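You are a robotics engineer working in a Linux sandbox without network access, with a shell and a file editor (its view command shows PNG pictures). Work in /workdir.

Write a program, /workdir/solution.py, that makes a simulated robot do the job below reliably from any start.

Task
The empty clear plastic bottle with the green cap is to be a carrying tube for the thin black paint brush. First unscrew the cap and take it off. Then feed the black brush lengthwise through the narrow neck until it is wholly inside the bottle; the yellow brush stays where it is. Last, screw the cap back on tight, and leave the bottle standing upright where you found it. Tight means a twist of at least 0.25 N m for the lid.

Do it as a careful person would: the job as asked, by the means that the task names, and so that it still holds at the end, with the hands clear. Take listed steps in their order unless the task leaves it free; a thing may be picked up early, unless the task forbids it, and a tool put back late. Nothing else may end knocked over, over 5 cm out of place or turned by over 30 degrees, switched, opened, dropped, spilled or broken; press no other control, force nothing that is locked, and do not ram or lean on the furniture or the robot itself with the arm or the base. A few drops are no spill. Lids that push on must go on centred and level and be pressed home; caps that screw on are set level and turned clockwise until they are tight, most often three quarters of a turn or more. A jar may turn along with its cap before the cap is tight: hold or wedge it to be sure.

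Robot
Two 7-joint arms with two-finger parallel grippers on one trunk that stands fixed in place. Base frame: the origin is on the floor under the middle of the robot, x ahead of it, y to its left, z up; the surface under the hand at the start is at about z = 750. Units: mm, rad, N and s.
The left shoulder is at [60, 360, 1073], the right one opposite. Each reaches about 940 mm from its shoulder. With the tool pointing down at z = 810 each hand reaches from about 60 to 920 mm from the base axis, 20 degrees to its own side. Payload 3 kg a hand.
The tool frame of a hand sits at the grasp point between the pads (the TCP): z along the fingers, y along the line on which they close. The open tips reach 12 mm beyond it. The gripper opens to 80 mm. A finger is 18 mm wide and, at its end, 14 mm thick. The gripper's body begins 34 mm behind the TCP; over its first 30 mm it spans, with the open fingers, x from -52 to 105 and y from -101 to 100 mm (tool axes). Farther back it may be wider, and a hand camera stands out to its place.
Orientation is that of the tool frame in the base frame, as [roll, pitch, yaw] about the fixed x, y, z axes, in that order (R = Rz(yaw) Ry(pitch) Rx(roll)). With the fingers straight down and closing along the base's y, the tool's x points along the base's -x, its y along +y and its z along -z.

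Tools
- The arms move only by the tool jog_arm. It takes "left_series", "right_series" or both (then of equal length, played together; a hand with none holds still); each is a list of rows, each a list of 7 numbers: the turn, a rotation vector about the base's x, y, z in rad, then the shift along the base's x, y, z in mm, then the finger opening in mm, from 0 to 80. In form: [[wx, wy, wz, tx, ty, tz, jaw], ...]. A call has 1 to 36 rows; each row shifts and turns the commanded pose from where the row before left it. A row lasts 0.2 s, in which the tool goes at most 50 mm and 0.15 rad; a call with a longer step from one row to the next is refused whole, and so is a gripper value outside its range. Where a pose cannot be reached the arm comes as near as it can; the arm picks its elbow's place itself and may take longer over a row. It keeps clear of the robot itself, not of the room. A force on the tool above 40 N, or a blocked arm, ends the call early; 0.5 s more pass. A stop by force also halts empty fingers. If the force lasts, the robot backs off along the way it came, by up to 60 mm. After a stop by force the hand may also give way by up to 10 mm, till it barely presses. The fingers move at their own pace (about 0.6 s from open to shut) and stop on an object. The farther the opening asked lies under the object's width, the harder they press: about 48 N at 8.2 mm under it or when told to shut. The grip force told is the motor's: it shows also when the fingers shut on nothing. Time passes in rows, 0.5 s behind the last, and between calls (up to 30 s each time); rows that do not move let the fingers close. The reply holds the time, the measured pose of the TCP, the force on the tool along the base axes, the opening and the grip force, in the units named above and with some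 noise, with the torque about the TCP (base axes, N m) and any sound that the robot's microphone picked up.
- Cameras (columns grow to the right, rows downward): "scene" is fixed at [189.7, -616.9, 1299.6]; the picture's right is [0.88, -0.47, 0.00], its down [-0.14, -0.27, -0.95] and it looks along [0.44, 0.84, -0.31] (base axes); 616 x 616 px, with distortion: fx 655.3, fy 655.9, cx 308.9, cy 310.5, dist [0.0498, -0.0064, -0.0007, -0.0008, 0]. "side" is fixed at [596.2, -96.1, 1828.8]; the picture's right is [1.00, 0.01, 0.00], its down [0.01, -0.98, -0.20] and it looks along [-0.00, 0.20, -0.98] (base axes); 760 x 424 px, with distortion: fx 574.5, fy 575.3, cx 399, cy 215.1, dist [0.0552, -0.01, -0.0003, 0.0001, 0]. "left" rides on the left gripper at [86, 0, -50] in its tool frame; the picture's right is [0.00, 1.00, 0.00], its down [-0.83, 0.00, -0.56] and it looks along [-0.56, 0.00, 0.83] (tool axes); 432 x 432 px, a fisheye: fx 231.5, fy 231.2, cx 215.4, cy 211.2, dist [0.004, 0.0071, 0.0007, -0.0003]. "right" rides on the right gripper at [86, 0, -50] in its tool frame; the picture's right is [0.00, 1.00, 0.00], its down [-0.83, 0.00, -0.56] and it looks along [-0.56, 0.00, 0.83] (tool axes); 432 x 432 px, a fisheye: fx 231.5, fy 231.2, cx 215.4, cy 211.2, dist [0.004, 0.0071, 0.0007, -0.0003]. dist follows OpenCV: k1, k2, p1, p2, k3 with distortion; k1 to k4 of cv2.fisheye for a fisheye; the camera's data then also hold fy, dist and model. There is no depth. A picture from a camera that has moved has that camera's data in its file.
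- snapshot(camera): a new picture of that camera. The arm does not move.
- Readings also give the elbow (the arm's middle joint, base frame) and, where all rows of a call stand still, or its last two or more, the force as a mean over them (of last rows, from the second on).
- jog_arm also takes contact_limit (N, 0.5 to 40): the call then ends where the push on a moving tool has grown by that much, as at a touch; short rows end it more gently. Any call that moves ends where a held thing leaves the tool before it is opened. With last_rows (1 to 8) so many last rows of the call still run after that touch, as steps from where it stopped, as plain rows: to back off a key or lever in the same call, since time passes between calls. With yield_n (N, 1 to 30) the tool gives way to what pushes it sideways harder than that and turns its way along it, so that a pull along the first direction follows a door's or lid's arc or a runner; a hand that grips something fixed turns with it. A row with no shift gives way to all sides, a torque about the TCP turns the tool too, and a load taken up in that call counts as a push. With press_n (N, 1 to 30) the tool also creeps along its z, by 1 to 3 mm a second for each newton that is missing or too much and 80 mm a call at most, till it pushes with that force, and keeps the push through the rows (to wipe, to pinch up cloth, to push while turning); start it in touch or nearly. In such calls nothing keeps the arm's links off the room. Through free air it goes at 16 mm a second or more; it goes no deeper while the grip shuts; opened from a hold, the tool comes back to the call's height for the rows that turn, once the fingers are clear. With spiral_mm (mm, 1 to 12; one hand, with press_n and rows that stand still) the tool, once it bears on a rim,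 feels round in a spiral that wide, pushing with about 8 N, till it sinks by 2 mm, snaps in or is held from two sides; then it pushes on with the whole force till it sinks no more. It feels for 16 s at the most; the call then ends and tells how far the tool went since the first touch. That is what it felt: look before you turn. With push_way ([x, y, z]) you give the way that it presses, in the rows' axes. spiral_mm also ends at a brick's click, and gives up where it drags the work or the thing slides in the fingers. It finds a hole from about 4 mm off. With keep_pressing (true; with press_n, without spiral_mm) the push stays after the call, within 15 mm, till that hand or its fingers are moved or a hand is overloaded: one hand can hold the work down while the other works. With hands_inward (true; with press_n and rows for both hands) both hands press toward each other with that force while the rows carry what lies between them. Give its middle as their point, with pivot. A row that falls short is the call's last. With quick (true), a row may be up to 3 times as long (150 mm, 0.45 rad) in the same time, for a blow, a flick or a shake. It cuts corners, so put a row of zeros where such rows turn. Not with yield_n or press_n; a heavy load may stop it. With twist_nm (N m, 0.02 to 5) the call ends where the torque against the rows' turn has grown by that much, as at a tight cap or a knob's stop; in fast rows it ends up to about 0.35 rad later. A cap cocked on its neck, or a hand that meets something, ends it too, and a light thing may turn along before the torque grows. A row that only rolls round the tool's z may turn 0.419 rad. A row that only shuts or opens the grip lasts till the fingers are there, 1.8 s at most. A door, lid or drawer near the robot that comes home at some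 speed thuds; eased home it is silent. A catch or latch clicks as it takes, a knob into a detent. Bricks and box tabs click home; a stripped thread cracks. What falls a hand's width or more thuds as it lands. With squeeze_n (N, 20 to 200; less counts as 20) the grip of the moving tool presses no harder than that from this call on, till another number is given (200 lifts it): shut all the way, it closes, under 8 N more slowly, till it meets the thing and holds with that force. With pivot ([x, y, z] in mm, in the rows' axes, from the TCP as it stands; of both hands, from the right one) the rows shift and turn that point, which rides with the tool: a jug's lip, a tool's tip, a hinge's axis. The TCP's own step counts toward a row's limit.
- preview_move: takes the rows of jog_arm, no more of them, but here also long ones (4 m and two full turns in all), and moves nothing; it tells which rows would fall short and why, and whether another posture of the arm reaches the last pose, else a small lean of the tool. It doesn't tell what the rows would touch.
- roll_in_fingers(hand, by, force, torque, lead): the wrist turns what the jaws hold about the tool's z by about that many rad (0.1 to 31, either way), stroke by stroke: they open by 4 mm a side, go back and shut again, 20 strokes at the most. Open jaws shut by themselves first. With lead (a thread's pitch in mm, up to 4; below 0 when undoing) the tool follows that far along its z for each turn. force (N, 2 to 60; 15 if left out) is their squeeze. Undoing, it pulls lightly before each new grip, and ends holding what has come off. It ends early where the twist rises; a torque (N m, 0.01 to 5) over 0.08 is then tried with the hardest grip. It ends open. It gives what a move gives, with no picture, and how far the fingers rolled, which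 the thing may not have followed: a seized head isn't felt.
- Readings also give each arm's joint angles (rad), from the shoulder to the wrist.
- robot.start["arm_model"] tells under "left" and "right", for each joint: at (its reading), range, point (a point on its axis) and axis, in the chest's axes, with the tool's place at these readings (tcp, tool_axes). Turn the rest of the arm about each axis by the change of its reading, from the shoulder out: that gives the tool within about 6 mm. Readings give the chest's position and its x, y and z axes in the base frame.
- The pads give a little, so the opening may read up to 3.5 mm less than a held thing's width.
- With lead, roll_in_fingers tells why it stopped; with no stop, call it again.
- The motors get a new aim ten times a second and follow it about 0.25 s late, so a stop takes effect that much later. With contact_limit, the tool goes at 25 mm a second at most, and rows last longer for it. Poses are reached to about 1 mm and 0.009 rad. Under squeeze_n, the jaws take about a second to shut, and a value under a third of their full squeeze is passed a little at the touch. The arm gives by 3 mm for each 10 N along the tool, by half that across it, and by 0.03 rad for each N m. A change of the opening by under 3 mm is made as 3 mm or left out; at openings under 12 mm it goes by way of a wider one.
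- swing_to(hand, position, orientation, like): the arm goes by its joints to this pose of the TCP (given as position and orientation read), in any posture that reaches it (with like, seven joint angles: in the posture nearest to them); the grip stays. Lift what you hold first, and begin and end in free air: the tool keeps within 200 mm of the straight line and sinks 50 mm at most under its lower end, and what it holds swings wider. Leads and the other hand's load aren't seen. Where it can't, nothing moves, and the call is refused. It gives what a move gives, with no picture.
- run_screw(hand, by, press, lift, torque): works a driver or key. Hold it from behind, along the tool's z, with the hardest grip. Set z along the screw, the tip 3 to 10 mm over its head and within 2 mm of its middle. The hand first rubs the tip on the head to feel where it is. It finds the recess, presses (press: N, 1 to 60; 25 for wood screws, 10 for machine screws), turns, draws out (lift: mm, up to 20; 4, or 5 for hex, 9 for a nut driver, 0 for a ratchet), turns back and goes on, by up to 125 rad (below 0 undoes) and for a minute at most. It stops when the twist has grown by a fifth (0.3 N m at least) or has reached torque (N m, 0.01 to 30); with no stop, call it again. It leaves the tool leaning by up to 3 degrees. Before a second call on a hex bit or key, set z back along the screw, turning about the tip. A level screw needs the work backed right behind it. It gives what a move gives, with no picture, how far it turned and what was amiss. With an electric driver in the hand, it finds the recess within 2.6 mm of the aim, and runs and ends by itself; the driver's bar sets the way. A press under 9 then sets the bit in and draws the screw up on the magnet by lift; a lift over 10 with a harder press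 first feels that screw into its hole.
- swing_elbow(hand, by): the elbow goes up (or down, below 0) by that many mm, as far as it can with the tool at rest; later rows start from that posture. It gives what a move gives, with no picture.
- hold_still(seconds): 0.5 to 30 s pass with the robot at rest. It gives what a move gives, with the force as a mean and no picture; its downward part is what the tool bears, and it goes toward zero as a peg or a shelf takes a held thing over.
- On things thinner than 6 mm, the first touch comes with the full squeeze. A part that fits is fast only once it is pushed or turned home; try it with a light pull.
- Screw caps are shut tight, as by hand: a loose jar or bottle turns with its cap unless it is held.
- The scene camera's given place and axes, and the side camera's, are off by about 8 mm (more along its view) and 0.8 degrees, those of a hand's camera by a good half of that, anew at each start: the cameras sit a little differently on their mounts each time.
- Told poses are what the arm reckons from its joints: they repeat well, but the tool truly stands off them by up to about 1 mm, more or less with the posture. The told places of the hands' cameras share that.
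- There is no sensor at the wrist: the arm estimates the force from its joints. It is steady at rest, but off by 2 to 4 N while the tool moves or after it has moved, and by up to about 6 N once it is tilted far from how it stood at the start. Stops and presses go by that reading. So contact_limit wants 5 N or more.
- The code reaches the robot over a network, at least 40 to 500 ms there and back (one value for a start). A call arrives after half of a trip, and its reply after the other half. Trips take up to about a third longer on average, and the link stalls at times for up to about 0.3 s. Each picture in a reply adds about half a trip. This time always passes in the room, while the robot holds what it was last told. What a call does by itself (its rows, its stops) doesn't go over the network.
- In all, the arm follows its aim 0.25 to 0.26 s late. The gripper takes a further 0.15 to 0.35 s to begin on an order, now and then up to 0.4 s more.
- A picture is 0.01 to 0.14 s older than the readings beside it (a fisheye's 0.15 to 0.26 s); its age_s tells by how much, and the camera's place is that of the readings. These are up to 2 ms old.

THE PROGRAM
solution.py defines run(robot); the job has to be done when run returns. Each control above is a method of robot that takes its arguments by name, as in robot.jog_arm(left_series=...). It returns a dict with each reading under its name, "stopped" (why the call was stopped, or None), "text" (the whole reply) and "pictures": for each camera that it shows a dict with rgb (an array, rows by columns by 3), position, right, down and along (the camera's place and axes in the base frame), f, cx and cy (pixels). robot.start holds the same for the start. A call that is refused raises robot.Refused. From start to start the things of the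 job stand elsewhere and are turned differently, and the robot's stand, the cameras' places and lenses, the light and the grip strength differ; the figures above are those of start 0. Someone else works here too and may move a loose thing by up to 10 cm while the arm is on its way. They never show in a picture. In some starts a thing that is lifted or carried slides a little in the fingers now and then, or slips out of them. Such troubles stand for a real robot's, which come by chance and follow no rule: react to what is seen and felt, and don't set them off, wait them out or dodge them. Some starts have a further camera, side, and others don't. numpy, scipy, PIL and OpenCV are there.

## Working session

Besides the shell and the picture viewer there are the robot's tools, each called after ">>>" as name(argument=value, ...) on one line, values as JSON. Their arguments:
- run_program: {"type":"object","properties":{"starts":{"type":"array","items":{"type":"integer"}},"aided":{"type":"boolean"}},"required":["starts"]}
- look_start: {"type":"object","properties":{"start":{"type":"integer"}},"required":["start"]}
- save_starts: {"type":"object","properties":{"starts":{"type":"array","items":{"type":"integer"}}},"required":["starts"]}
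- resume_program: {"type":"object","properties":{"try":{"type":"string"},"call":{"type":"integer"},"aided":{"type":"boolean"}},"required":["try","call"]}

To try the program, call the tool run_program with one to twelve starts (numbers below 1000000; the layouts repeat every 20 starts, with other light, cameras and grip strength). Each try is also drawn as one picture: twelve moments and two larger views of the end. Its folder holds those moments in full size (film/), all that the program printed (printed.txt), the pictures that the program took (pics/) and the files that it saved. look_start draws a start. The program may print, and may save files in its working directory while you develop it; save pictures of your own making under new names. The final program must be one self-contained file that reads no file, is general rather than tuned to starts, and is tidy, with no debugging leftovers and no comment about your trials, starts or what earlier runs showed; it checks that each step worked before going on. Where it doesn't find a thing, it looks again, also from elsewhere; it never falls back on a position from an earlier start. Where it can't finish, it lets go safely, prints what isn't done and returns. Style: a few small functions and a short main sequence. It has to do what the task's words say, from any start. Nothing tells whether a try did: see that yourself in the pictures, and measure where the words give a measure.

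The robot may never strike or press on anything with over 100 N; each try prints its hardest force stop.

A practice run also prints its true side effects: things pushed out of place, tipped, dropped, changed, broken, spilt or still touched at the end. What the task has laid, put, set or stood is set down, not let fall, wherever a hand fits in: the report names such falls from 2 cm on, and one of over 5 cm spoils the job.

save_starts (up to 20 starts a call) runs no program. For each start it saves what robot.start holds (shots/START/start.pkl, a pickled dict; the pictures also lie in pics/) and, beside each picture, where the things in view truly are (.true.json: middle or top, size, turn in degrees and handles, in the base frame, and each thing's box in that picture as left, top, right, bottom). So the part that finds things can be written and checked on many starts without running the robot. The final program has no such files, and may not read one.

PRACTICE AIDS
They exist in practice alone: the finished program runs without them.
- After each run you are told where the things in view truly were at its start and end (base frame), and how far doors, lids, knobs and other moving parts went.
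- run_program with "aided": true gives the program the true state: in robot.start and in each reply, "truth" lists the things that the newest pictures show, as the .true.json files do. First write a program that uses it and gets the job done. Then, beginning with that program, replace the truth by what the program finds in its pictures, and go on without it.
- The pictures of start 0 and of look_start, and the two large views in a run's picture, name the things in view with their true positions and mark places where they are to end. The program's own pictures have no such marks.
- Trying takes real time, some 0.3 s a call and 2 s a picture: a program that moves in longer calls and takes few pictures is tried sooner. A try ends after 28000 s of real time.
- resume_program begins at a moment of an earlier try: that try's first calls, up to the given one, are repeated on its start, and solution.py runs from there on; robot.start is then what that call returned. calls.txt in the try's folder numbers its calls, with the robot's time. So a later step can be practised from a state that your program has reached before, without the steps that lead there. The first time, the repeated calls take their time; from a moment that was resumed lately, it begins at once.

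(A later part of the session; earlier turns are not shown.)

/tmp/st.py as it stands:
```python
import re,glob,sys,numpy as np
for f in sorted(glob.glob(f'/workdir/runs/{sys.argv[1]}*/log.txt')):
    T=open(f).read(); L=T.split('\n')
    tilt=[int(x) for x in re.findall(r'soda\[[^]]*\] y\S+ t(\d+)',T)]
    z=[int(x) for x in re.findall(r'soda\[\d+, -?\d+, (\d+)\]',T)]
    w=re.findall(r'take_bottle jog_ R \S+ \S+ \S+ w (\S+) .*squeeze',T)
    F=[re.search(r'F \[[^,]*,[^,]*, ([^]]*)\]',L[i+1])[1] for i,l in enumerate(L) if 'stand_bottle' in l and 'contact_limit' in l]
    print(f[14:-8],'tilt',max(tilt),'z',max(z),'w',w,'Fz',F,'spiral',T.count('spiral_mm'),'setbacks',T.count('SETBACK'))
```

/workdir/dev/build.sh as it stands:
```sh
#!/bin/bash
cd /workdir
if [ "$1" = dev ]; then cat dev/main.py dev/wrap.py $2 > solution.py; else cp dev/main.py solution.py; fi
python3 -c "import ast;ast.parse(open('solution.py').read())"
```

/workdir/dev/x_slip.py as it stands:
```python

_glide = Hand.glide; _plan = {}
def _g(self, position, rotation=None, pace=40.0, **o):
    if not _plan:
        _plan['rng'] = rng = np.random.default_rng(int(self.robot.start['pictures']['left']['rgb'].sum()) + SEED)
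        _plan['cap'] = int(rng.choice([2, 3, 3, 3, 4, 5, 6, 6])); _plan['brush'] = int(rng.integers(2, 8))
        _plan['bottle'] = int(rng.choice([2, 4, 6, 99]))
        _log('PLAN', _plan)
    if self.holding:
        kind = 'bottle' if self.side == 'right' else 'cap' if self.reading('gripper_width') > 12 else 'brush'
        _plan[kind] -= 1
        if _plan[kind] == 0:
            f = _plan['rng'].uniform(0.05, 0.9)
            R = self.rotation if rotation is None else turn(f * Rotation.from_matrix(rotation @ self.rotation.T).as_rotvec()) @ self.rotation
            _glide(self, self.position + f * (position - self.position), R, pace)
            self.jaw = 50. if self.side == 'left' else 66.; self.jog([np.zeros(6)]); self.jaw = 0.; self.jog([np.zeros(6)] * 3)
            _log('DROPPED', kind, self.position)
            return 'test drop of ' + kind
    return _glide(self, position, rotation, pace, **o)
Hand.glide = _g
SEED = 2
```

```bash
cd /workdir; python3 /tmp/st.py 027; sh(){ n=$(grep -n "$2" runs/027_start$1/log.txt | head -1 | cut -d: -f1); sed -n "$((n-$3)),$((n+$4))p" runs/027_start$1/log.txt | sed -e 's/ q \[[^]]*\]//' -e 's/attempt\/[a-z_]*\/\?//' -e 's/ jog_//' -e 's/STOP stopped in row.*changed.*/TOUCH/'| grep -v fit_green | cut -c1-${5:-170}; echo; }; sh 112 SETBACK 36 0 150; grep -h "held thing left" runs/027*/log.txt | grep -v SETBACK | cut -c1-110
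```

```text
027_start105 tilt 1 z 867 w ['56.2'] Fz ['6.6', '6.5'] spiral 1 setbacks 1
027_start106 tilt 1 z 867 w ['56.2'] Fz ['4.0', '5.0'] spiral 0 setbacks 0
027_start107 tilt 0 z 868 w ['56.1'] Fz ['1.3', '1.1'] spiral 0 setbacks 1
027_start112 tilt 2 z 867 w ['56.0', '55.5'] Fz ['4.2', '3.9'] spiral 0 setbacks 1
027_start116 tilt 0 z 867 w ['56.0'] Fz ['5.7', '5.0'] spiral 0 setbacks 0
027_start76 tilt 1 z 867 w ['56.3'] Fz ['-1.4', '-1.7'] spiral 1 setbacks 0
027_start84 tilt 0 z 867 w ['56.1'] Fz ['2.9', '3.5'] spiral 1 setbacks 0
027_start86 tilt 0 z 867 w ['56.1'] Fz ['3.9', '2.8'] spiral 0 setbacks 1
027_start87 tilt 0 z 867 w ['56.1'] Fz ['6.3', '6.0'] spiral 0 setbacks 0
027_start88 tilt 0 z 867 w ['54.8'] Fz ['4.8', '4.7'] spiral 0 setbacks 0
027_start89 tilt 0 z 867 w ['56.2'] Fz ['4.0', '2.7'] spiral 0 setbacks 0
027_start90 tilt 0 z 867 w ['56.2'] Fz ['1.6', '2.4', '1.8', '-0.1'] spiral 0 setbacks 2
       see_loose_cap [[595.4, -41.64, 757.5], [0.0, 0.0, 1.0]]
101 t223 pick_cap/grip_cap L [594.6, -41.9, 809.2] w 80.0 F [0.5, 0.5, 0.0] Tz 0.05   
102 t226 pick_cap/grip_cap L [595.7, -41.1, 763.8] w 49.0 F [-0.3, 0.6, 1.8] Tz 0.03   
103 t228 pick_cap/grip_cap L [595.7, -41.1, 763.8] w 30.8 F [-0.4, 0.6, 1.8] Tz 0.03 {'squeeze_n': 40}  
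104 t230 seat_cap L [595.9, -41.0, 1030.7] w 30.8 F [-1.0, -0.2, -0.6] Tz -0.01   
105 t233 seat_cap L [499.4, -189.5, 1029.0] w 30.8 F [0.3, 1.3, 0.2] Tz 0.01   
106 t234 seat_cap L [499.7, -190.0, 1014.7] w 30.8 F [0.8, 0.4, 2.7] Tz 0.04   
108 seat_cap/held_cap snap left #20
      truth soda[499, -189, 867] y73 t0  | blac[495, -183, 844] y-13 t4  | lid[500, -190, 1009] y75 t1 in[0.2, 0.4, 5.5]
       see_held_cap [[1.08, 0.23, 5.62], 0.01]
109 t236 seat_cap L [500.2, -189.4, 999.4] w 30.8 F [0.2, 0.4, 1.6] Tz 0.1   
110 t239 seat_cap L [499.7, -189.7, 987.2] w 30.8 F [-0.4, 0.3, 2.2] Tz 0.06 {'contact_limit': 5}  TOUCH
111 t240 seat_cap L [499.6, -189.7, 987.4] w 30.8 F [-0.2, 0.3, 0.7] Tz 0.05   
113 seat_cap/held_cap snap left #21
      truth soda[499, -189, 867] y73 t0  | blac[495, -183, 844] y-13 t4  | lid[500, -190, 982] y76 t0 in[0.0, 0.5, 5.5]
       see_held_cap [[0.71, -0.05, 6.01], 0.01]
114 t278 tighten_cap roll L [499.6, -189.2, 984.7] w 47.5 F [-0.1, 0.7, 1.6] Tz 0.03 {'by': 15, 'force': 30, 'lead': 3, 'torque': 0.45} ['fingers roll
115 t280 tighten_cap L [499.6, -189.2, 984.7] w 53.5 F [-0.1, 0.7, 1.5] Tz 0.03   
116 t281 tighten_cap L [499.6, -189.2, 984.7] w 60.5 F [-0.1, 0.7, 1.5] Tz 0.03   
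117 t285 look_at_neck L [499.2, -189.4, 1029.3] w 80.0 F [0.5, -0.5, 1.5] Tz -0.02   
119 look_at_neck snap left #22
      truth soda[499, -188, 867] y66 t2  | blac[499, -181, 844] y-23 t7  | lid[497, -184, 979] y157 t2 
120 t291 look_at_neck L [499.6, -189.4, 1029.2] w 80.0 F [-0.6, 1.3, 1.1] Tz 0.07   
122 look_at_neck snap left #23
      truth soda[499, -188, 867] y66 t2  | blac[499, -181, 844] y-23 t7  | lid[497, -184, 979] y157 t2 
       see_capped 1.0
       see_band [497.16, -184.57, 750.67]
123 t298 look_at_neck/park_left L [450.0, 300.4, 1230.2] w 80.0 F [0.1, 0.2, 0.7] Tz -0.05   
124 t299 look_at_neck/release_bottle R [500.5, -193.4, 836.6] w 61.5 F [0.0, -1.6, 0.6] Tz 0.38   
125 t301 look_at_neck/release_bottle R [500.5, -193.4, 836.6] w 80.0 F [0.1, -1.7, 0.6] Tz 0.4   
126 t303 look_at_neck/release_bottle R [515.2, -251.2, 856.9] w 80.0 F [0.4, 1.0, 0.1] Tz 0.38   
SETBACK the bottle does not stand upright in the fingers

 38 t101 attempt/take_cap_off/set_cap_down jog_ L [595.1, -40.1, 784.0] w 17.2 F [-1.1, -0.2, 1.4] Tz -0.07 q 
 37 t90 attempt/take_cap_off/set_cap_down jog_ L [594.6, -40.5, 1029.7] w 17.1 F [0.1, -1.8, 0.1] Tz 0.17 q [0
102 t223 attempt/put_cap_on/seat_cap jog_ L [596.8, -40.5, 1030.3] w 10.3 F [0.4, -1.4, 0.1] Tz -0.15 q [0.4, 
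 38 t102 attempt/take_cap_off/set_cap_down jog_ L [594.7, -40.0, 1029.9] w 10.5 F [-1.5, -4.3, 0.4] Tz 0.09 q 
105 t257 attempt/put_cap_on/pick_cap/set_cap_down jog_ L [594.9, -39.8, 783.9] w 4.7 F [0.0, -3.2, 0.0] Tz 0.0
```

```bash
cd /workdir; sed -i 's/^SEED = .*/SEED = 3/' dev/x_slip.py; dev/build.sh dev dev/x_slip.py
```

```text
(no output)
```

>>> run_program(starts=[62,75,91,92,93,94,95,96,97,98,99,64], aided=true)

```text
start 62: the program ran to its end; ended at 382 s after 164 calls; force stops 0; side effects: none; picture: runs/028_start62/film.png
truly, at the start (base frame, mm): soda bottle middle [408.0, -231.0, 866.0], turned -144.0 degrees; black paint brush middle [480.0, 100.0, 753.0], turned -180.0 degrees; lid middle [408.0, -231.0, 978.0], turned -144.0 degrees
truly, at the end (base frame, mm): soda bottle middle [409.0, -231.0, 866.0], turned -140.0 degrees; black paint brush middle [413.0, -238.0, 844.0], turned 1.0 degrees; lid middle [409.0, -231.0, 979.0], turned -47.0 degrees
take_cap_off: the left hand was stopped: test drop of cap
feed_brush: the left hand was stopped: test drop of brush
return_bottle: the right hand was stopped: test drop of bottle

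start 75: the program ran to its end; ended at 476 s after 225 calls; force stops 0; side effects: none; picture: runs/028_start75/film.png
truly, at the start (base frame, mm): soda bottle middle [377.0, -90.0, 866.0], turned -4.0 degrees; black paint brush middle [480.0, 150.0, 753.0], turned -180.0 degrees; lid middle [377.0, -90.0, 978.0], turned -4.0 degrees
truly, at the end (base frame, mm): soda bottle middle [376.0, -89.0, 866.0], turned -8.0 degrees; black paint brush middle [372.0, -87.0, 844.0], turned 16.0 degrees; lid middle [376.0, -89.0, 978.0], turned 129.0 degrees
take_cap_off: the left hand was stopped: test drop of cap
feed_brush: the left hand was stopped: test drop of brush
put_cap_on: the right hand was stopped: test drop of bottle

start 91: the program ran to its end; ended at 294 s after 127 calls; force stops 0; side effects: none; picture: runs/028_start91/film.png
truly, at the start (base frame, mm): soda bottle middle [753.0, -160.0, 866.0], turned 177.0 degrees; black paint brush middle [480.0, 150.0, 753.0], turned -180.0 degrees; lid middle [753.0, -160.0, 978.0], turned 177.0 degrees
truly, at the end (base frame, mm): soda bottle middle [754.0, -157.0, 866.0], turned 171.0 degrees; black paint brush middle [758.0, -161.0, 844.0], turned -56.0 degrees; lid middle [754.0, -157.0, 979.0], turned -97.0 degrees
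take_cap_off: the left hand was stopped: test drop of cap
feed_brush: the left hand was stopped: test drop of brush

start 92: the program ran to its end; ended at 468 s after 218 calls; force stops 0; side effects: none; picture: runs/028_start92/film.png
truly, at the start (base frame, mm): soda bottle middle [625.0, -161.0, 866.0], turned 54.0 degrees; black paint brush middle [480.0, 100.0, 753.0], turned 180.0 degrees; lid middle [625.0, -161.0, 978.0], turned 54.0 degrees
truly, at the end (base frame, mm): soda bottle middle [625.0, -161.0, 866.0], turned 41.0 degrees; black paint brush middle [622.0, -165.0, 844.0], turned -94.0 degrees; lid middle [625.0, -161.0, 979.0], turned 142.0 degrees
take_cap_off: the left hand was stopped: test drop of cap
feed_brush: the left hand was stopped: test drop of brush
put_cap_on: the right hand was stopped: test drop of bottle

start 93: the program ran to its end; ended at 404 s after 182 calls; force stops 0; side effects: none; picture: runs/028_start93/film.png
truly, at the start (base frame, mm): soda bottle middle [677.0, -195.0, 866.0], turned 141.0 degrees; black paint brush middle [480.0, 100.0, 753.0], turned 180.0 degrees; lid middle [677.0, -195.0, 978.0], turned 141.0 degrees; yellow paint brush middle [620.0, 140.0, 753.0], turned 180.0 degrees
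truly, at the end (base frame, mm): soda bottle middle [677.0, -194.0, 866.0], turned 145.0 degrees; black paint brush middle [685.0, -198.0, 844.0], turned 143.0 degrees; lid middle [677.0, -194.0, 979.0], turned -134.0 degrees
take_cap_off: the left hand was stopped: test drop of cap
feed_brush: the left hand was stopped: test drop of brush
put_cap_on: the left hand was stopped: stopped in row 5 (left hand): the held thing left the tool; the commanded pose is now the measured one

start 94: the program ran to its end; ended at 407 s after 193 calls; force stops 0; side effects: none; picture: runs/028_start94/film.png
truly, at the start (base frame, mm): soda bottle middle [462.0, -309.0, 866.0], turned -141.0 degrees; black paint brush middle [480.0, 100.0, 753.0], turned -180.0 degrees; lid middle [462.0, -309.0, 978.0], turned -141.0 degrees
truly, at the end (base frame, mm): soda bottle middle [462.0, -309.0, 866.0], turned -143.0 degrees; black paint brush middle [464.0, -303.0, 844.0], turned -17.0 degrees; lid middle [462.0, -309.0, 979.0], turned -60.0 degrees
take_cap_off: the right hand was stopped: test drop of bottle
take_cap_off: the left hand was stopped: test drop of cap
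feed_brush: the brush did not go through the neck

start 95: the program ran to its end; ended at 551 s after 259 calls; force stops 0; side effects: none; picture: runs/028_start95/film.png
truly, at the start (base frame, mm): soda bottle middle [377.0, -90.0, 866.0], turned -4.0 degrees; black paint brush middle [480.0, 150.0, 753.0], turned -180.0 degrees; lid middle [377.0, -90.0, 978.0], turned -4.0 degrees
truly, at the end (base frame, mm): soda bottle middle [376.0, -88.0, 866.0], turned -5.0 degrees; black paint brush middle [373.0, -82.0, 844.0], turned 12.0 degrees; lid middle [376.0, -88.0, 978.0], turned 97.0 degrees
feed_brush: the left hand was stopped: test drop of brush
put_cap_on: the left hand was stopped: test drop of cap
put_cap_on: the right hand was stopped: test drop of bottle
put_cap_on: the left hand was stopped: stopped in row 11 (left hand): the held thing left the tool; the commanded pose is now the measured one

start 96: the program ran to its end; ended at 547 s after 238 calls; force stops 0; side effects: none; picture: runs/028_start96/film.png
truly, at the start (base frame, mm): soda bottle middle [443.0, -126.0, 866.0], turned -123.0 degrees; black paint brush middle [480.0, 200.0, 753.0], turned -180.0 degrees; lid middle [443.0, -126.0, 978.0], turned -123.0 degrees
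truly, at the end (base frame, mm): soda bottle middle [444.0, -126.0, 866.0], turned -124.0 degrees; black paint brush middle [437.0, -121.0, 844.0], turned 179.0 degrees; lid middle [444.0, -126.0, 978.0], turned 12.0 degrees
take_cap_off: the left hand was stopped: test drop of cap
feed_brush: the left hand was stopped: test drop of brush

start 97: the program ran to its end; ended at 727 s after 376 calls; force stops 0; side effects: soda/cap on the floor; picture: runs/028_start97/film.png
truly, at the start (base frame, mm): soda bottle middle [625.0, -20.0, 866.0], turned -132.0 degrees; black paint brush middle [480.0, 200.0, 753.0], turned 180.0 degrees; lid middle [625.0, -20.0, 978.0], turned -132.0 degrees
truly, at the end (base frame, mm): soda bottle middle [626.0, -20.0, 866.0], turned -134.0 degrees; black paint brush middle [631.0, -14.0, 844.0], turned 146.0 degrees
take_cap_off: the left hand was stopped: test drop of cap
feed_brush: the left hand was stopped: test drop of brush
put_cap_on: the cap is not to be seen
put_cap_on: the cap is not to be seen
put_cap_on: the cap is not to be seen
put_cap_on: the cap is not to be seen
put_cap_on: the cap is not to be seen
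Not done: put_cap_on, return_bottle

start 98: the program ran to its end; ended at 512 s after 238 calls; force stops 0; side effects: none; picture: runs/028_start98/film.png
truly, at the start (base frame, mm): soda bottle middle [679.0, -231.0, 866.0], turned 126.0 degrees; black paint brush middle [480.0, 150.0, 753.0], turned -180.0 degrees; lid middle [679.0, -231.0, 978.0], turned 126.0 degrees
truly, at the end (base frame, mm): soda bottle middle [681.0, -225.0, 866.0], turned 117.0 degrees; black paint brush middle [680.0, -217.0, 844.0], turned -54.0 degrees; lid middle [681.0, -225.0, 979.0], turned -145.0 degrees
feed_brush: the brush did not go through the neck
put_cap_on: the left hand was stopped: test drop of cap
put_cap_on: the right hand was stopped: test drop of bottle

start 99: the program ran to its end; ended at 448 s after 209 calls; force stops 0; side effects: none; picture: runs/028_start99/film.png
truly, at the start (base frame, mm): soda bottle middle [357.0, -121.0, 866.0], turned 154.0 degrees; black paint brush middle [480.0, 150.0, 753.0], turned 180.0 degrees; lid middle [357.0, -121.0, 978.0], turned 154.0 degrees
truly, at the end (base frame, mm): soda bottle middle [355.0, -120.0, 866.0], turned 149.0 degrees; black paint brush middle [351.0, -116.0, 844.0], turned 58.0 degrees; lid middle [355.0, -120.0, 978.0], turned -118.0 degrees
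feed_brush: the left hand was stopped: test drop of brush
put_cap_on: the left hand was stopped: test drop of cap
return_bottle: the right hand was stopped: test drop of bottle

start 64: the program ran to its end; ended at 649 s after 253 calls; force stops 0; side effects: none; picture: runs/028_start64/film.png
truly, at the start (base frame, mm): soda bottle middle [337.0, -244.0, 866.0], turned 9.0 degrees; black paint brush middle [480.0, 150.0, 753.0], turned -180.0 degrees; lid middle [337.0, -244.0, 978.0], turned 9.0 degrees
truly, at the end (base frame, mm): soda bottle middle [337.0, -244.0, 866.0], turned 7.0 degrees; black paint brush middle [341.0, -250.0, 844.0], turned -170.0 degrees; lid middle [337.0, -244.0, 979.0], turned 143.0 degrees
take_cap_off: the right hand was stopped: test drop of bottle
take_cap_off: the left hand was stopped: test drop of cap
feed_brush: the left hand was stopped: test drop of brush
```

```bash
cd /workdir; for s in 94 98; do grep -B1 "SETBACK the brush did not" runs/028_start$s/log.txt | head -2 | cut -c1-80; done; grep "DROPPED cap" runs/028_start97/log.txt; grep -c "swin" runs/028*/log.txt | tr '\n' ' '; dev/build.sh; cp solution.py dev/final_v2.py; echo; awk 'length>110' solution.py; grep -n -i "truth\|open(\"\|pickle\|debug\|TODO" solution.py; grep -n "print(" solution.py
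```

```text
DROPPED brush [ 500.9 -179.4 1066.5]
SETBACK the brush did not go through the neck
DROPPED brush [ 502.5 -180.8 1101.4]
SETBACK the brush did not go through the neck
DROPPED cap [ 515.5 -163.5 1030.7]
runs/028_start62/log.txt:0 runs/028_start64/log.txt:0 runs/028_start75/log.txt:0 runs/028_start91/log.txt:0 runs/028_start92/log.txt:0 runs/028_start93/log.txt:0 runs/028_start94/log.txt:0 runs/028_start95/log.txt:0 runs/028_start96/log.txt:0 runs/028_start97/log.txt:0 runs/028_start98/log.txt:0 runs/028_start99/log.txt:0 
795:                print(f"{step.__name__}: {reason}")
816:        print("Not done:", ", ".join(step.__name__ for step in steps))
```

>>> run_program(starts=[120,121,122,123,124,125,126,127,128,129])

```text
start 120: the program ran to its end; ended at 293 s after 130 calls; force stops 0; side effects: none; picture: runs/029_start120/film.png
truly, at the start (base frame, mm): soda bottle middle [782.0, -27.0, 866.0], turned -64.0 degrees; black paint brush middle [530.0, 200.0, 753.0], turned 180.0 degrees; lid middle [782.0, -27.0, 978.0], turned -64.0 degrees
truly, at the end (base frame, mm): soda bottle middle [782.0, -27.0, 866.0], turned -63.0 degrees; black paint brush middle [775.0, -22.0, 844.0], turned -50.0 degrees; lid middle [782.0, -27.0, 979.0], turned 36.0 degrees
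take_cap_off: the left hand was stopped: stopped in row 7 (left hand): the held thing left the tool; the commanded pose is now the measured one

start 121: the program ran to its end; ended at 311 s after 133 calls; force stops 0; side effects: none; picture: runs/029_start121/film.png
truly, at the start (base frame, mm): soda bottle middle [679.0, -210.0, 866.0], turned -180.0 degrees; black paint brush middle [480.0, 200.0, 753.0], turned 180.0 degrees; lid middle [679.0, -210.0, 978.0], turned -180.0 degrees
truly, at the end (base frame, mm): soda bottle middle [678.0, -210.0, 866.0], turned -180.0 degrees; black paint brush middle [678.0, -203.0, 844.0], turned -43.0 degrees; lid middle [678.0, -210.0, 979.0], turned -87.0 degrees

start 122: the program ran to its end; ended at 328 s after 134 calls; force stops 0; side effects: none; picture: runs/029_start122/film.png
truly, at the start (base frame, mm): soda bottle middle [408.0, -231.0, 866.0], turned -144.0 degrees; black paint brush middle [480.0, 100.0, 753.0], turned -180.0 degrees; lid middle [408.0, -231.0, 978.0], turned -144.0 degrees
truly, at the end (base frame, mm): soda bottle middle [409.0, -231.0, 866.0], turned -139.0 degrees; black paint brush middle [407.0, -239.0, 844.0], turned 4.0 degrees; lid middle [409.0, -231.0, 979.0], turned -39.0 degrees

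start 123: the program ran to its end; ended at 297 s after 133 calls; force stops 0; side effects: none; picture: runs/029_start123/film.png
truly, at the start (base frame, mm): soda bottle middle [487.0, -243.0, 866.0], turned -89.0 degrees; black paint brush middle [530.0, 100.0, 753.0], turned 180.0 degrees; lid middle [487.0, -243.0, 978.0], turned -89.0 degrees
truly, at the end (base frame, mm): soda bottle middle [486.0, -242.0, 866.0], turned -92.0 degrees; black paint brush middle [480.0, -239.0, 844.0], turned -18.0 degrees; lid middle [486.0, -242.0, 979.0], turned -5.0 degrees

start 124: the program ran to its end; ended at 320 s after 131 calls; force stops 0; side effects: none; picture: runs/029_start124/film.png
truly, at the start (base frame, mm): soda bottle middle [337.0, -244.0, 866.0], turned 9.0 degrees; black paint brush middle [480.0, 150.0, 753.0], turned -180.0 degrees; lid middle [337.0, -244.0, 978.0], turned 9.0 degrees
truly, at the end (base frame, mm): soda bottle middle [337.0, -245.0, 866.0], turned 5.0 degrees; black paint brush middle [336.0, -239.0, 844.0], turned 9.0 degrees; lid middle [337.0, -245.0, 979.0], turned 93.0 degrees
take_cap_off: the left hand was stopped: stopped in row 10 (left hand): the held thing left the tool; the commanded pose is now the measured one

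start 125: the program ran to its end; ended at 299 s after 132 calls; force stops 0; side effects: none; picture: runs/029_start125/film.png
truly, at the start (base frame, mm): soda bottle middle [408.0, -305.0, 866.0], turned -99.0 degrees; black paint brush middle [480.0, 100.0, 753.0], turned -180.0 degrees; lid middle [408.0, -305.0, 978.0], turned -99.0 degrees
truly, at the end (base frame, mm): soda bottle middle [408.0, -305.0, 866.0], turned -99.0 degrees; black paint brush middle [404.0, -300.0, 844.0], turned -9.0 degrees; lid middle [408.0, -305.0, 979.0], turned -6.0 degrees

start 126: the program ran to its end; ended at 317 s after 133 calls; force stops 0; side effects: none; picture: runs/029_start126/film.png
truly, at the start (base frame, mm): soda bottle middle [645.0, -271.0, 866.0], turned -12.0 degrees; black paint brush middle [480.0, 150.0, 753.0], turned 180.0 degrees; lid middle [645.0, -271.0, 978.0], turned -12.0 degrees
truly, at the end (base frame, mm): soda bottle middle [645.0, -271.0, 866.0], turned -12.0 degrees; black paint brush middle [643.0, -276.0, 844.0], turned -43.0 degrees; lid middle [645.0, -271.0, 979.0], turned 79.0 degrees

start 127: the program ran to its end; ended at 299 s after 132 calls; force stops 0; side effects: none; picture: runs/029_start127/film.png
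truly, at the start (base frame, mm): soda bottle middle [570.0, -54.0, 866.0], turned 154.0 degrees; black paint brush middle [480.0, 150.0, 753.0], turned -180.0 degrees; lid middle [570.0, -54.0, 978.0], turned 154.0 degrees
truly, at the end (base frame, mm): soda bottle middle [570.0, -51.0, 866.0], turned 145.0 degrees; black paint brush middle [576.0, -48.0, 844.0], turned -29.0 degrees; lid middle [570.0, -51.0, 979.0], turned -118.0 degrees

start 128: the program ran to its end; ended at 322 s after 131 calls; force stops 0; side effects: none; picture: runs/029_start128/film.png
truly, at the start (base frame, mm): soda bottle middle [573.0, -37.0, 866.0], turned -7.0 degrees; black paint brush middle [480.0, 150.0, 753.0], turned -180.0 degrees; lid middle [573.0, -37.0, 978.0], turned -7.0 degrees
truly, at the end (base frame, mm): soda bottle middle [573.0, -38.0, 866.0], turned -8.0 degrees; black paint brush middle [575.0, -33.0, 844.0], turned -20.0 degrees; lid middle [573.0, -38.0, 979.0], turned 88.0 degrees

start 129: the program ran to its end; ended at 294 s after 131 calls; force stops 0; side effects: none; picture: runs/029_start129/film.png
truly, at the start (base frame, mm): soda bottle middle [451.0, -34.0, 866.0], turned 62.0 degrees; black paint brush middle [480.0, 150.0, 753.0], turned 180.0 degrees; lid middle [451.0, -34.0, 978.0], turned 62.0 degrees
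truly, at the end (base frame, mm): soda bottle middle [451.0, -35.0, 866.0], turned 61.0 degrees; black paint brush middle [443.0, -39.0, 844.0], turned 0.0 degrees; lid middle [451.0, -35.0, 979.0], turned 148.0 degrees
```

>>> run_program(starts=[130,131,132,133,134,135,136,137,138,139])

```text
start 130: the program ran to its end; ended at 310 s after 133 calls; force stops 0; side effects: none; picture: runs/030_start130/film.png
truly, at the start (base frame, mm): soda bottle middle [744.0, -72.0, 866.0], turned -53.0 degrees; black paint brush middle [530.0, 100.0, 753.0], turned 180.0 degrees; lid middle [744.0, -72.0, 978.0], turned -53.0 degrees
truly, at the end (base frame, mm): soda bottle middle [744.0, -68.0, 866.0], turned -52.0 degrees; black paint brush middle [738.0, -69.0, 844.0], turned -47.0 degrees; lid middle [744.0, -68.0, 978.0], turned 38.0 degrees

start 131: the program ran to its end; ended at 338 s after 133 calls; force stops 0; side effects: none; picture: runs/030_start131/film.png
truly, at the start (base frame, mm): soda bottle middle [753.0, -160.0, 866.0], turned 177.0 degrees; black paint brush middle [480.0, 150.0, 753.0], turned -180.0 degrees; lid middle [753.0, -160.0, 978.0], turned 177.0 degrees
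truly, at the end (base frame, mm): soda bottle middle [752.0, -159.0, 866.0], turned 171.0 degrees; black paint brush middle [759.0, -156.0, 844.0], turned -57.0 degrees; lid middle [752.0, -159.0, 978.0], turned -97.0 degrees

start 132: the program ran to its end; ended at 321 s after 134 calls; force stops 0; side effects: none; picture: runs/030_start132/film.png
truly, at the start (base frame, mm): soda bottle middle [625.0, -161.0, 866.0], turned 54.0 degrees; black paint brush middle [480.0, 100.0, 753.0], turned 180.0 degrees; lid middle [625.0, -161.0, 978.0], turned 54.0 degrees
truly, at the end (base frame, mm): soda bottle middle [625.0, -161.0, 866.0], turned 54.0 degrees; black paint brush middle [626.0, -155.0, 844.0], turned -31.0 degrees; lid middle [625.0, -161.0, 979.0], turned 151.0 degrees

start 133: the program ran to its end; ended at 309 s after 133 calls; force stops 0; side effects: none; picture: runs/030_start133/film.png
truly, at the start (base frame, mm): soda bottle middle [677.0, -195.0, 866.0], turned 141.0 degrees; black paint brush middle [480.0, 100.0, 753.0], turned -180.0 degrees; lid middle [677.0, -195.0, 978.0], turned 141.0 degrees
truly, at the end (base frame, mm): soda bottle middle [677.0, -195.0, 866.0], turned 147.0 degrees; black paint brush middle [673.0, -200.0, 844.0], turned -37.0 degrees; lid middle [677.0, -195.0, 979.0], turned -120.0 degrees

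start 134: the program ran to its end; ended at 325 s after 132 calls; force stops 0; side effects: none; picture: runs/030_start134/film.png
truly, at the start (base frame, mm): soda bottle middle [462.0, -309.0, 866.0], turned -141.0 degrees; black paint brush middle [480.0, 100.0, 753.0], turned -180.0 degrees; lid middle [462.0, -309.0, 978.0], turned -141.0 degrees
truly, at the end (base frame, mm): soda bottle middle [461.0, -308.0, 866.0], turned -141.0 degrees; black paint brush middle [463.0, -302.0, 844.0], turned -17.0 degrees; lid middle [461.0, -308.0, 979.0], turned -49.0 degrees

start 135: the program ran to its end; ended at 309 s after 136 calls; force stops 0; side effects: none; picture: runs/030_start135/film.png
truly, at the start (base frame, mm): soda bottle middle [377.0, -90.0, 866.0], turned -4.0 degrees; black paint brush middle [480.0, 150.0, 753.0], turned 180.0 degrees; lid middle [377.0, -90.0, 978.0], turned -4.0 degrees
truly, at the end (base frame, mm): soda bottle middle [377.0, -89.0, 866.0], turned -4.0 degrees; black paint brush middle [380.0, -95.0, 844.0], turned 11.0 degrees; lid middle [377.0, -89.0, 979.0], turned 103.0 degrees

start 136: the program ran to its end; ended at 294 s after 135 calls; force stops 0; side effects: none; picture: runs/030_start136/film.png
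truly, at the start (base frame, mm): soda bottle middle [443.0, -126.0, 866.0], turned -123.0 degrees; black paint brush middle [480.0, 200.0, 753.0], turned 180.0 degrees; lid middle [443.0, -126.0, 978.0], turned -123.0 degrees
truly, at the end (base frame, mm): soda bottle middle [444.0, -125.0, 866.0], turned -124.0 degrees; black paint brush middle [438.0, -121.0, 844.0], turned 0.0 degrees; lid middle [444.0, -125.0, 979.0], turned -30.0 degrees

start 137: the program ran to its end; ended at 300 s after 133 calls; force stops 0; side effects: none; picture: runs/030_start137/film.png
truly, at the start (base frame, mm): soda bottle middle [625.0, -20.0, 866.0], turned -132.0 degrees; black paint brush middle [480.0, 200.0, 753.0], turned -180.0 degrees; lid middle [625.0, -20.0, 978.0], turned -132.0 degrees
truly, at the end (base frame, mm): soda bottle middle [626.0, -19.0, 866.0], turned -135.0 degrees; black paint brush middle [627.0, -15.0, 843.0], turned -27.0 degrees; lid middle [626.0, -19.0, 979.0], turned -44.0 degrees

start 138: the program ran to its end; ended at 320 s after 131 calls; force stops 0; side effects: none; picture: runs/030_start138/film.png
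truly, at the start (base frame, mm): soda bottle middle [679.0, -231.0, 866.0], turned 126.0 degrees; black paint brush middle [480.0, 150.0, 753.0], turned 180.0 degrees; lid middle [679.0, -231.0, 978.0], turned 126.0 degrees
truly, at the end (base frame, mm): soda bottle middle [677.0, -230.0, 866.0], turned 118.0 degrees; black paint brush middle [681.0, -234.0, 844.0], turned -51.0 degrees; lid middle [677.0, -230.0, 979.0], turned -144.0 degrees
take_cap_off: the left hand was stopped: stopped in row 7 (left hand): the held thing left the tool; the commanded pose is now the measured one

start 139: the program ran to its end; ended at 304 s after 131 calls; force stops 0; side effects: none; picture: runs/030_start139/film.png
truly, at the start (base frame, mm): soda bottle middle [357.0, -121.0, 866.0], turned 154.0 degrees; black paint brush middle [480.0, 150.0, 753.0], turned -180.0 degrees; lid middle [357.0, -121.0, 978.0], turned 154.0 degrees
truly, at the end (base frame, mm): soda bottle middle [356.0, -120.0, 866.0], turned 149.0 degrees; black paint brush middle [362.0, -116.0, 844.0], turned 13.0 degrees; lid middle [356.0, -120.0, 979.0], turned -117.0 degrees
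```

```bash
cd /workdir; cmp solution.py runs/030_start139/solution.py && cmp solution.py runs/029_start120/solution.py && echo same; cat runs/029*/printed.txt runs/030*/printed.txt | cut -c1-110 | sort | uniq -c; python3 - <<'E'
import glob,cv2,numpy as np
ims=[]
for d in sorted(glob.glob('runs/029*')+glob.glob('runs/030*')):
    f=sorted(glob.glob(d+'/pics/*_right.png'))[-1]
    im=cv2.resize(cv2.imread(f)[170:360,150:280],None,fx=1.5,fy=1.5,interpolation=cv2.INTER_CUBIC)
    cv2.putText(im,d[-3:],(3,16),0,0.6,(0,0,255),2); ims.append(im)
cv2.imwrite('/tmp/ends.png',np.vstack([np.hstack(ims[:10]),np.hstack(ims[10:])]))
E
```

```text
same
      1 take_cap_off: the left hand was stopped: stopped in row 10 (left hand): the held thing left the tool; the comm
      2 take_cap_off: the left hand was stopped: stopped in row 7 (left hand): the held thing left the tool; the comma
```

View /tmp/ends.png

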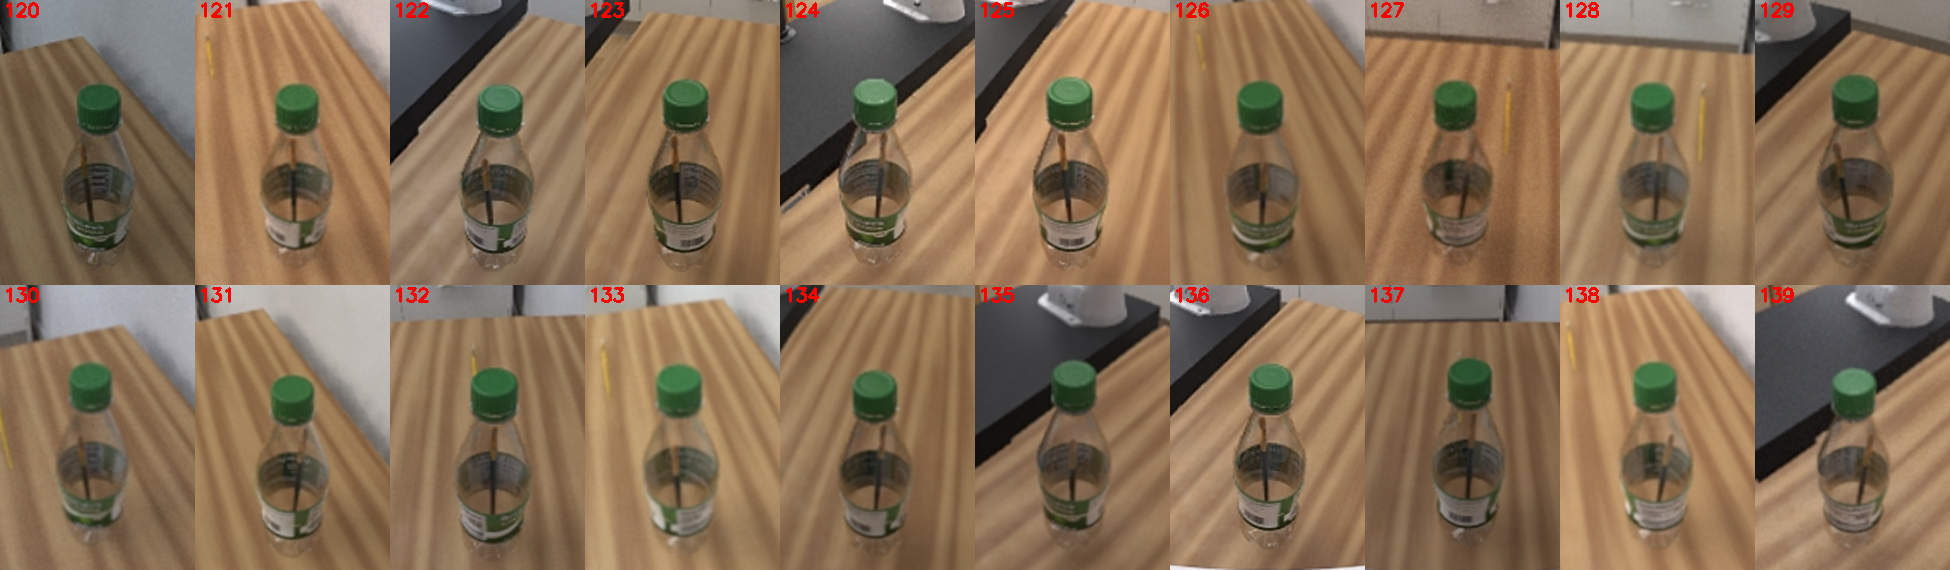

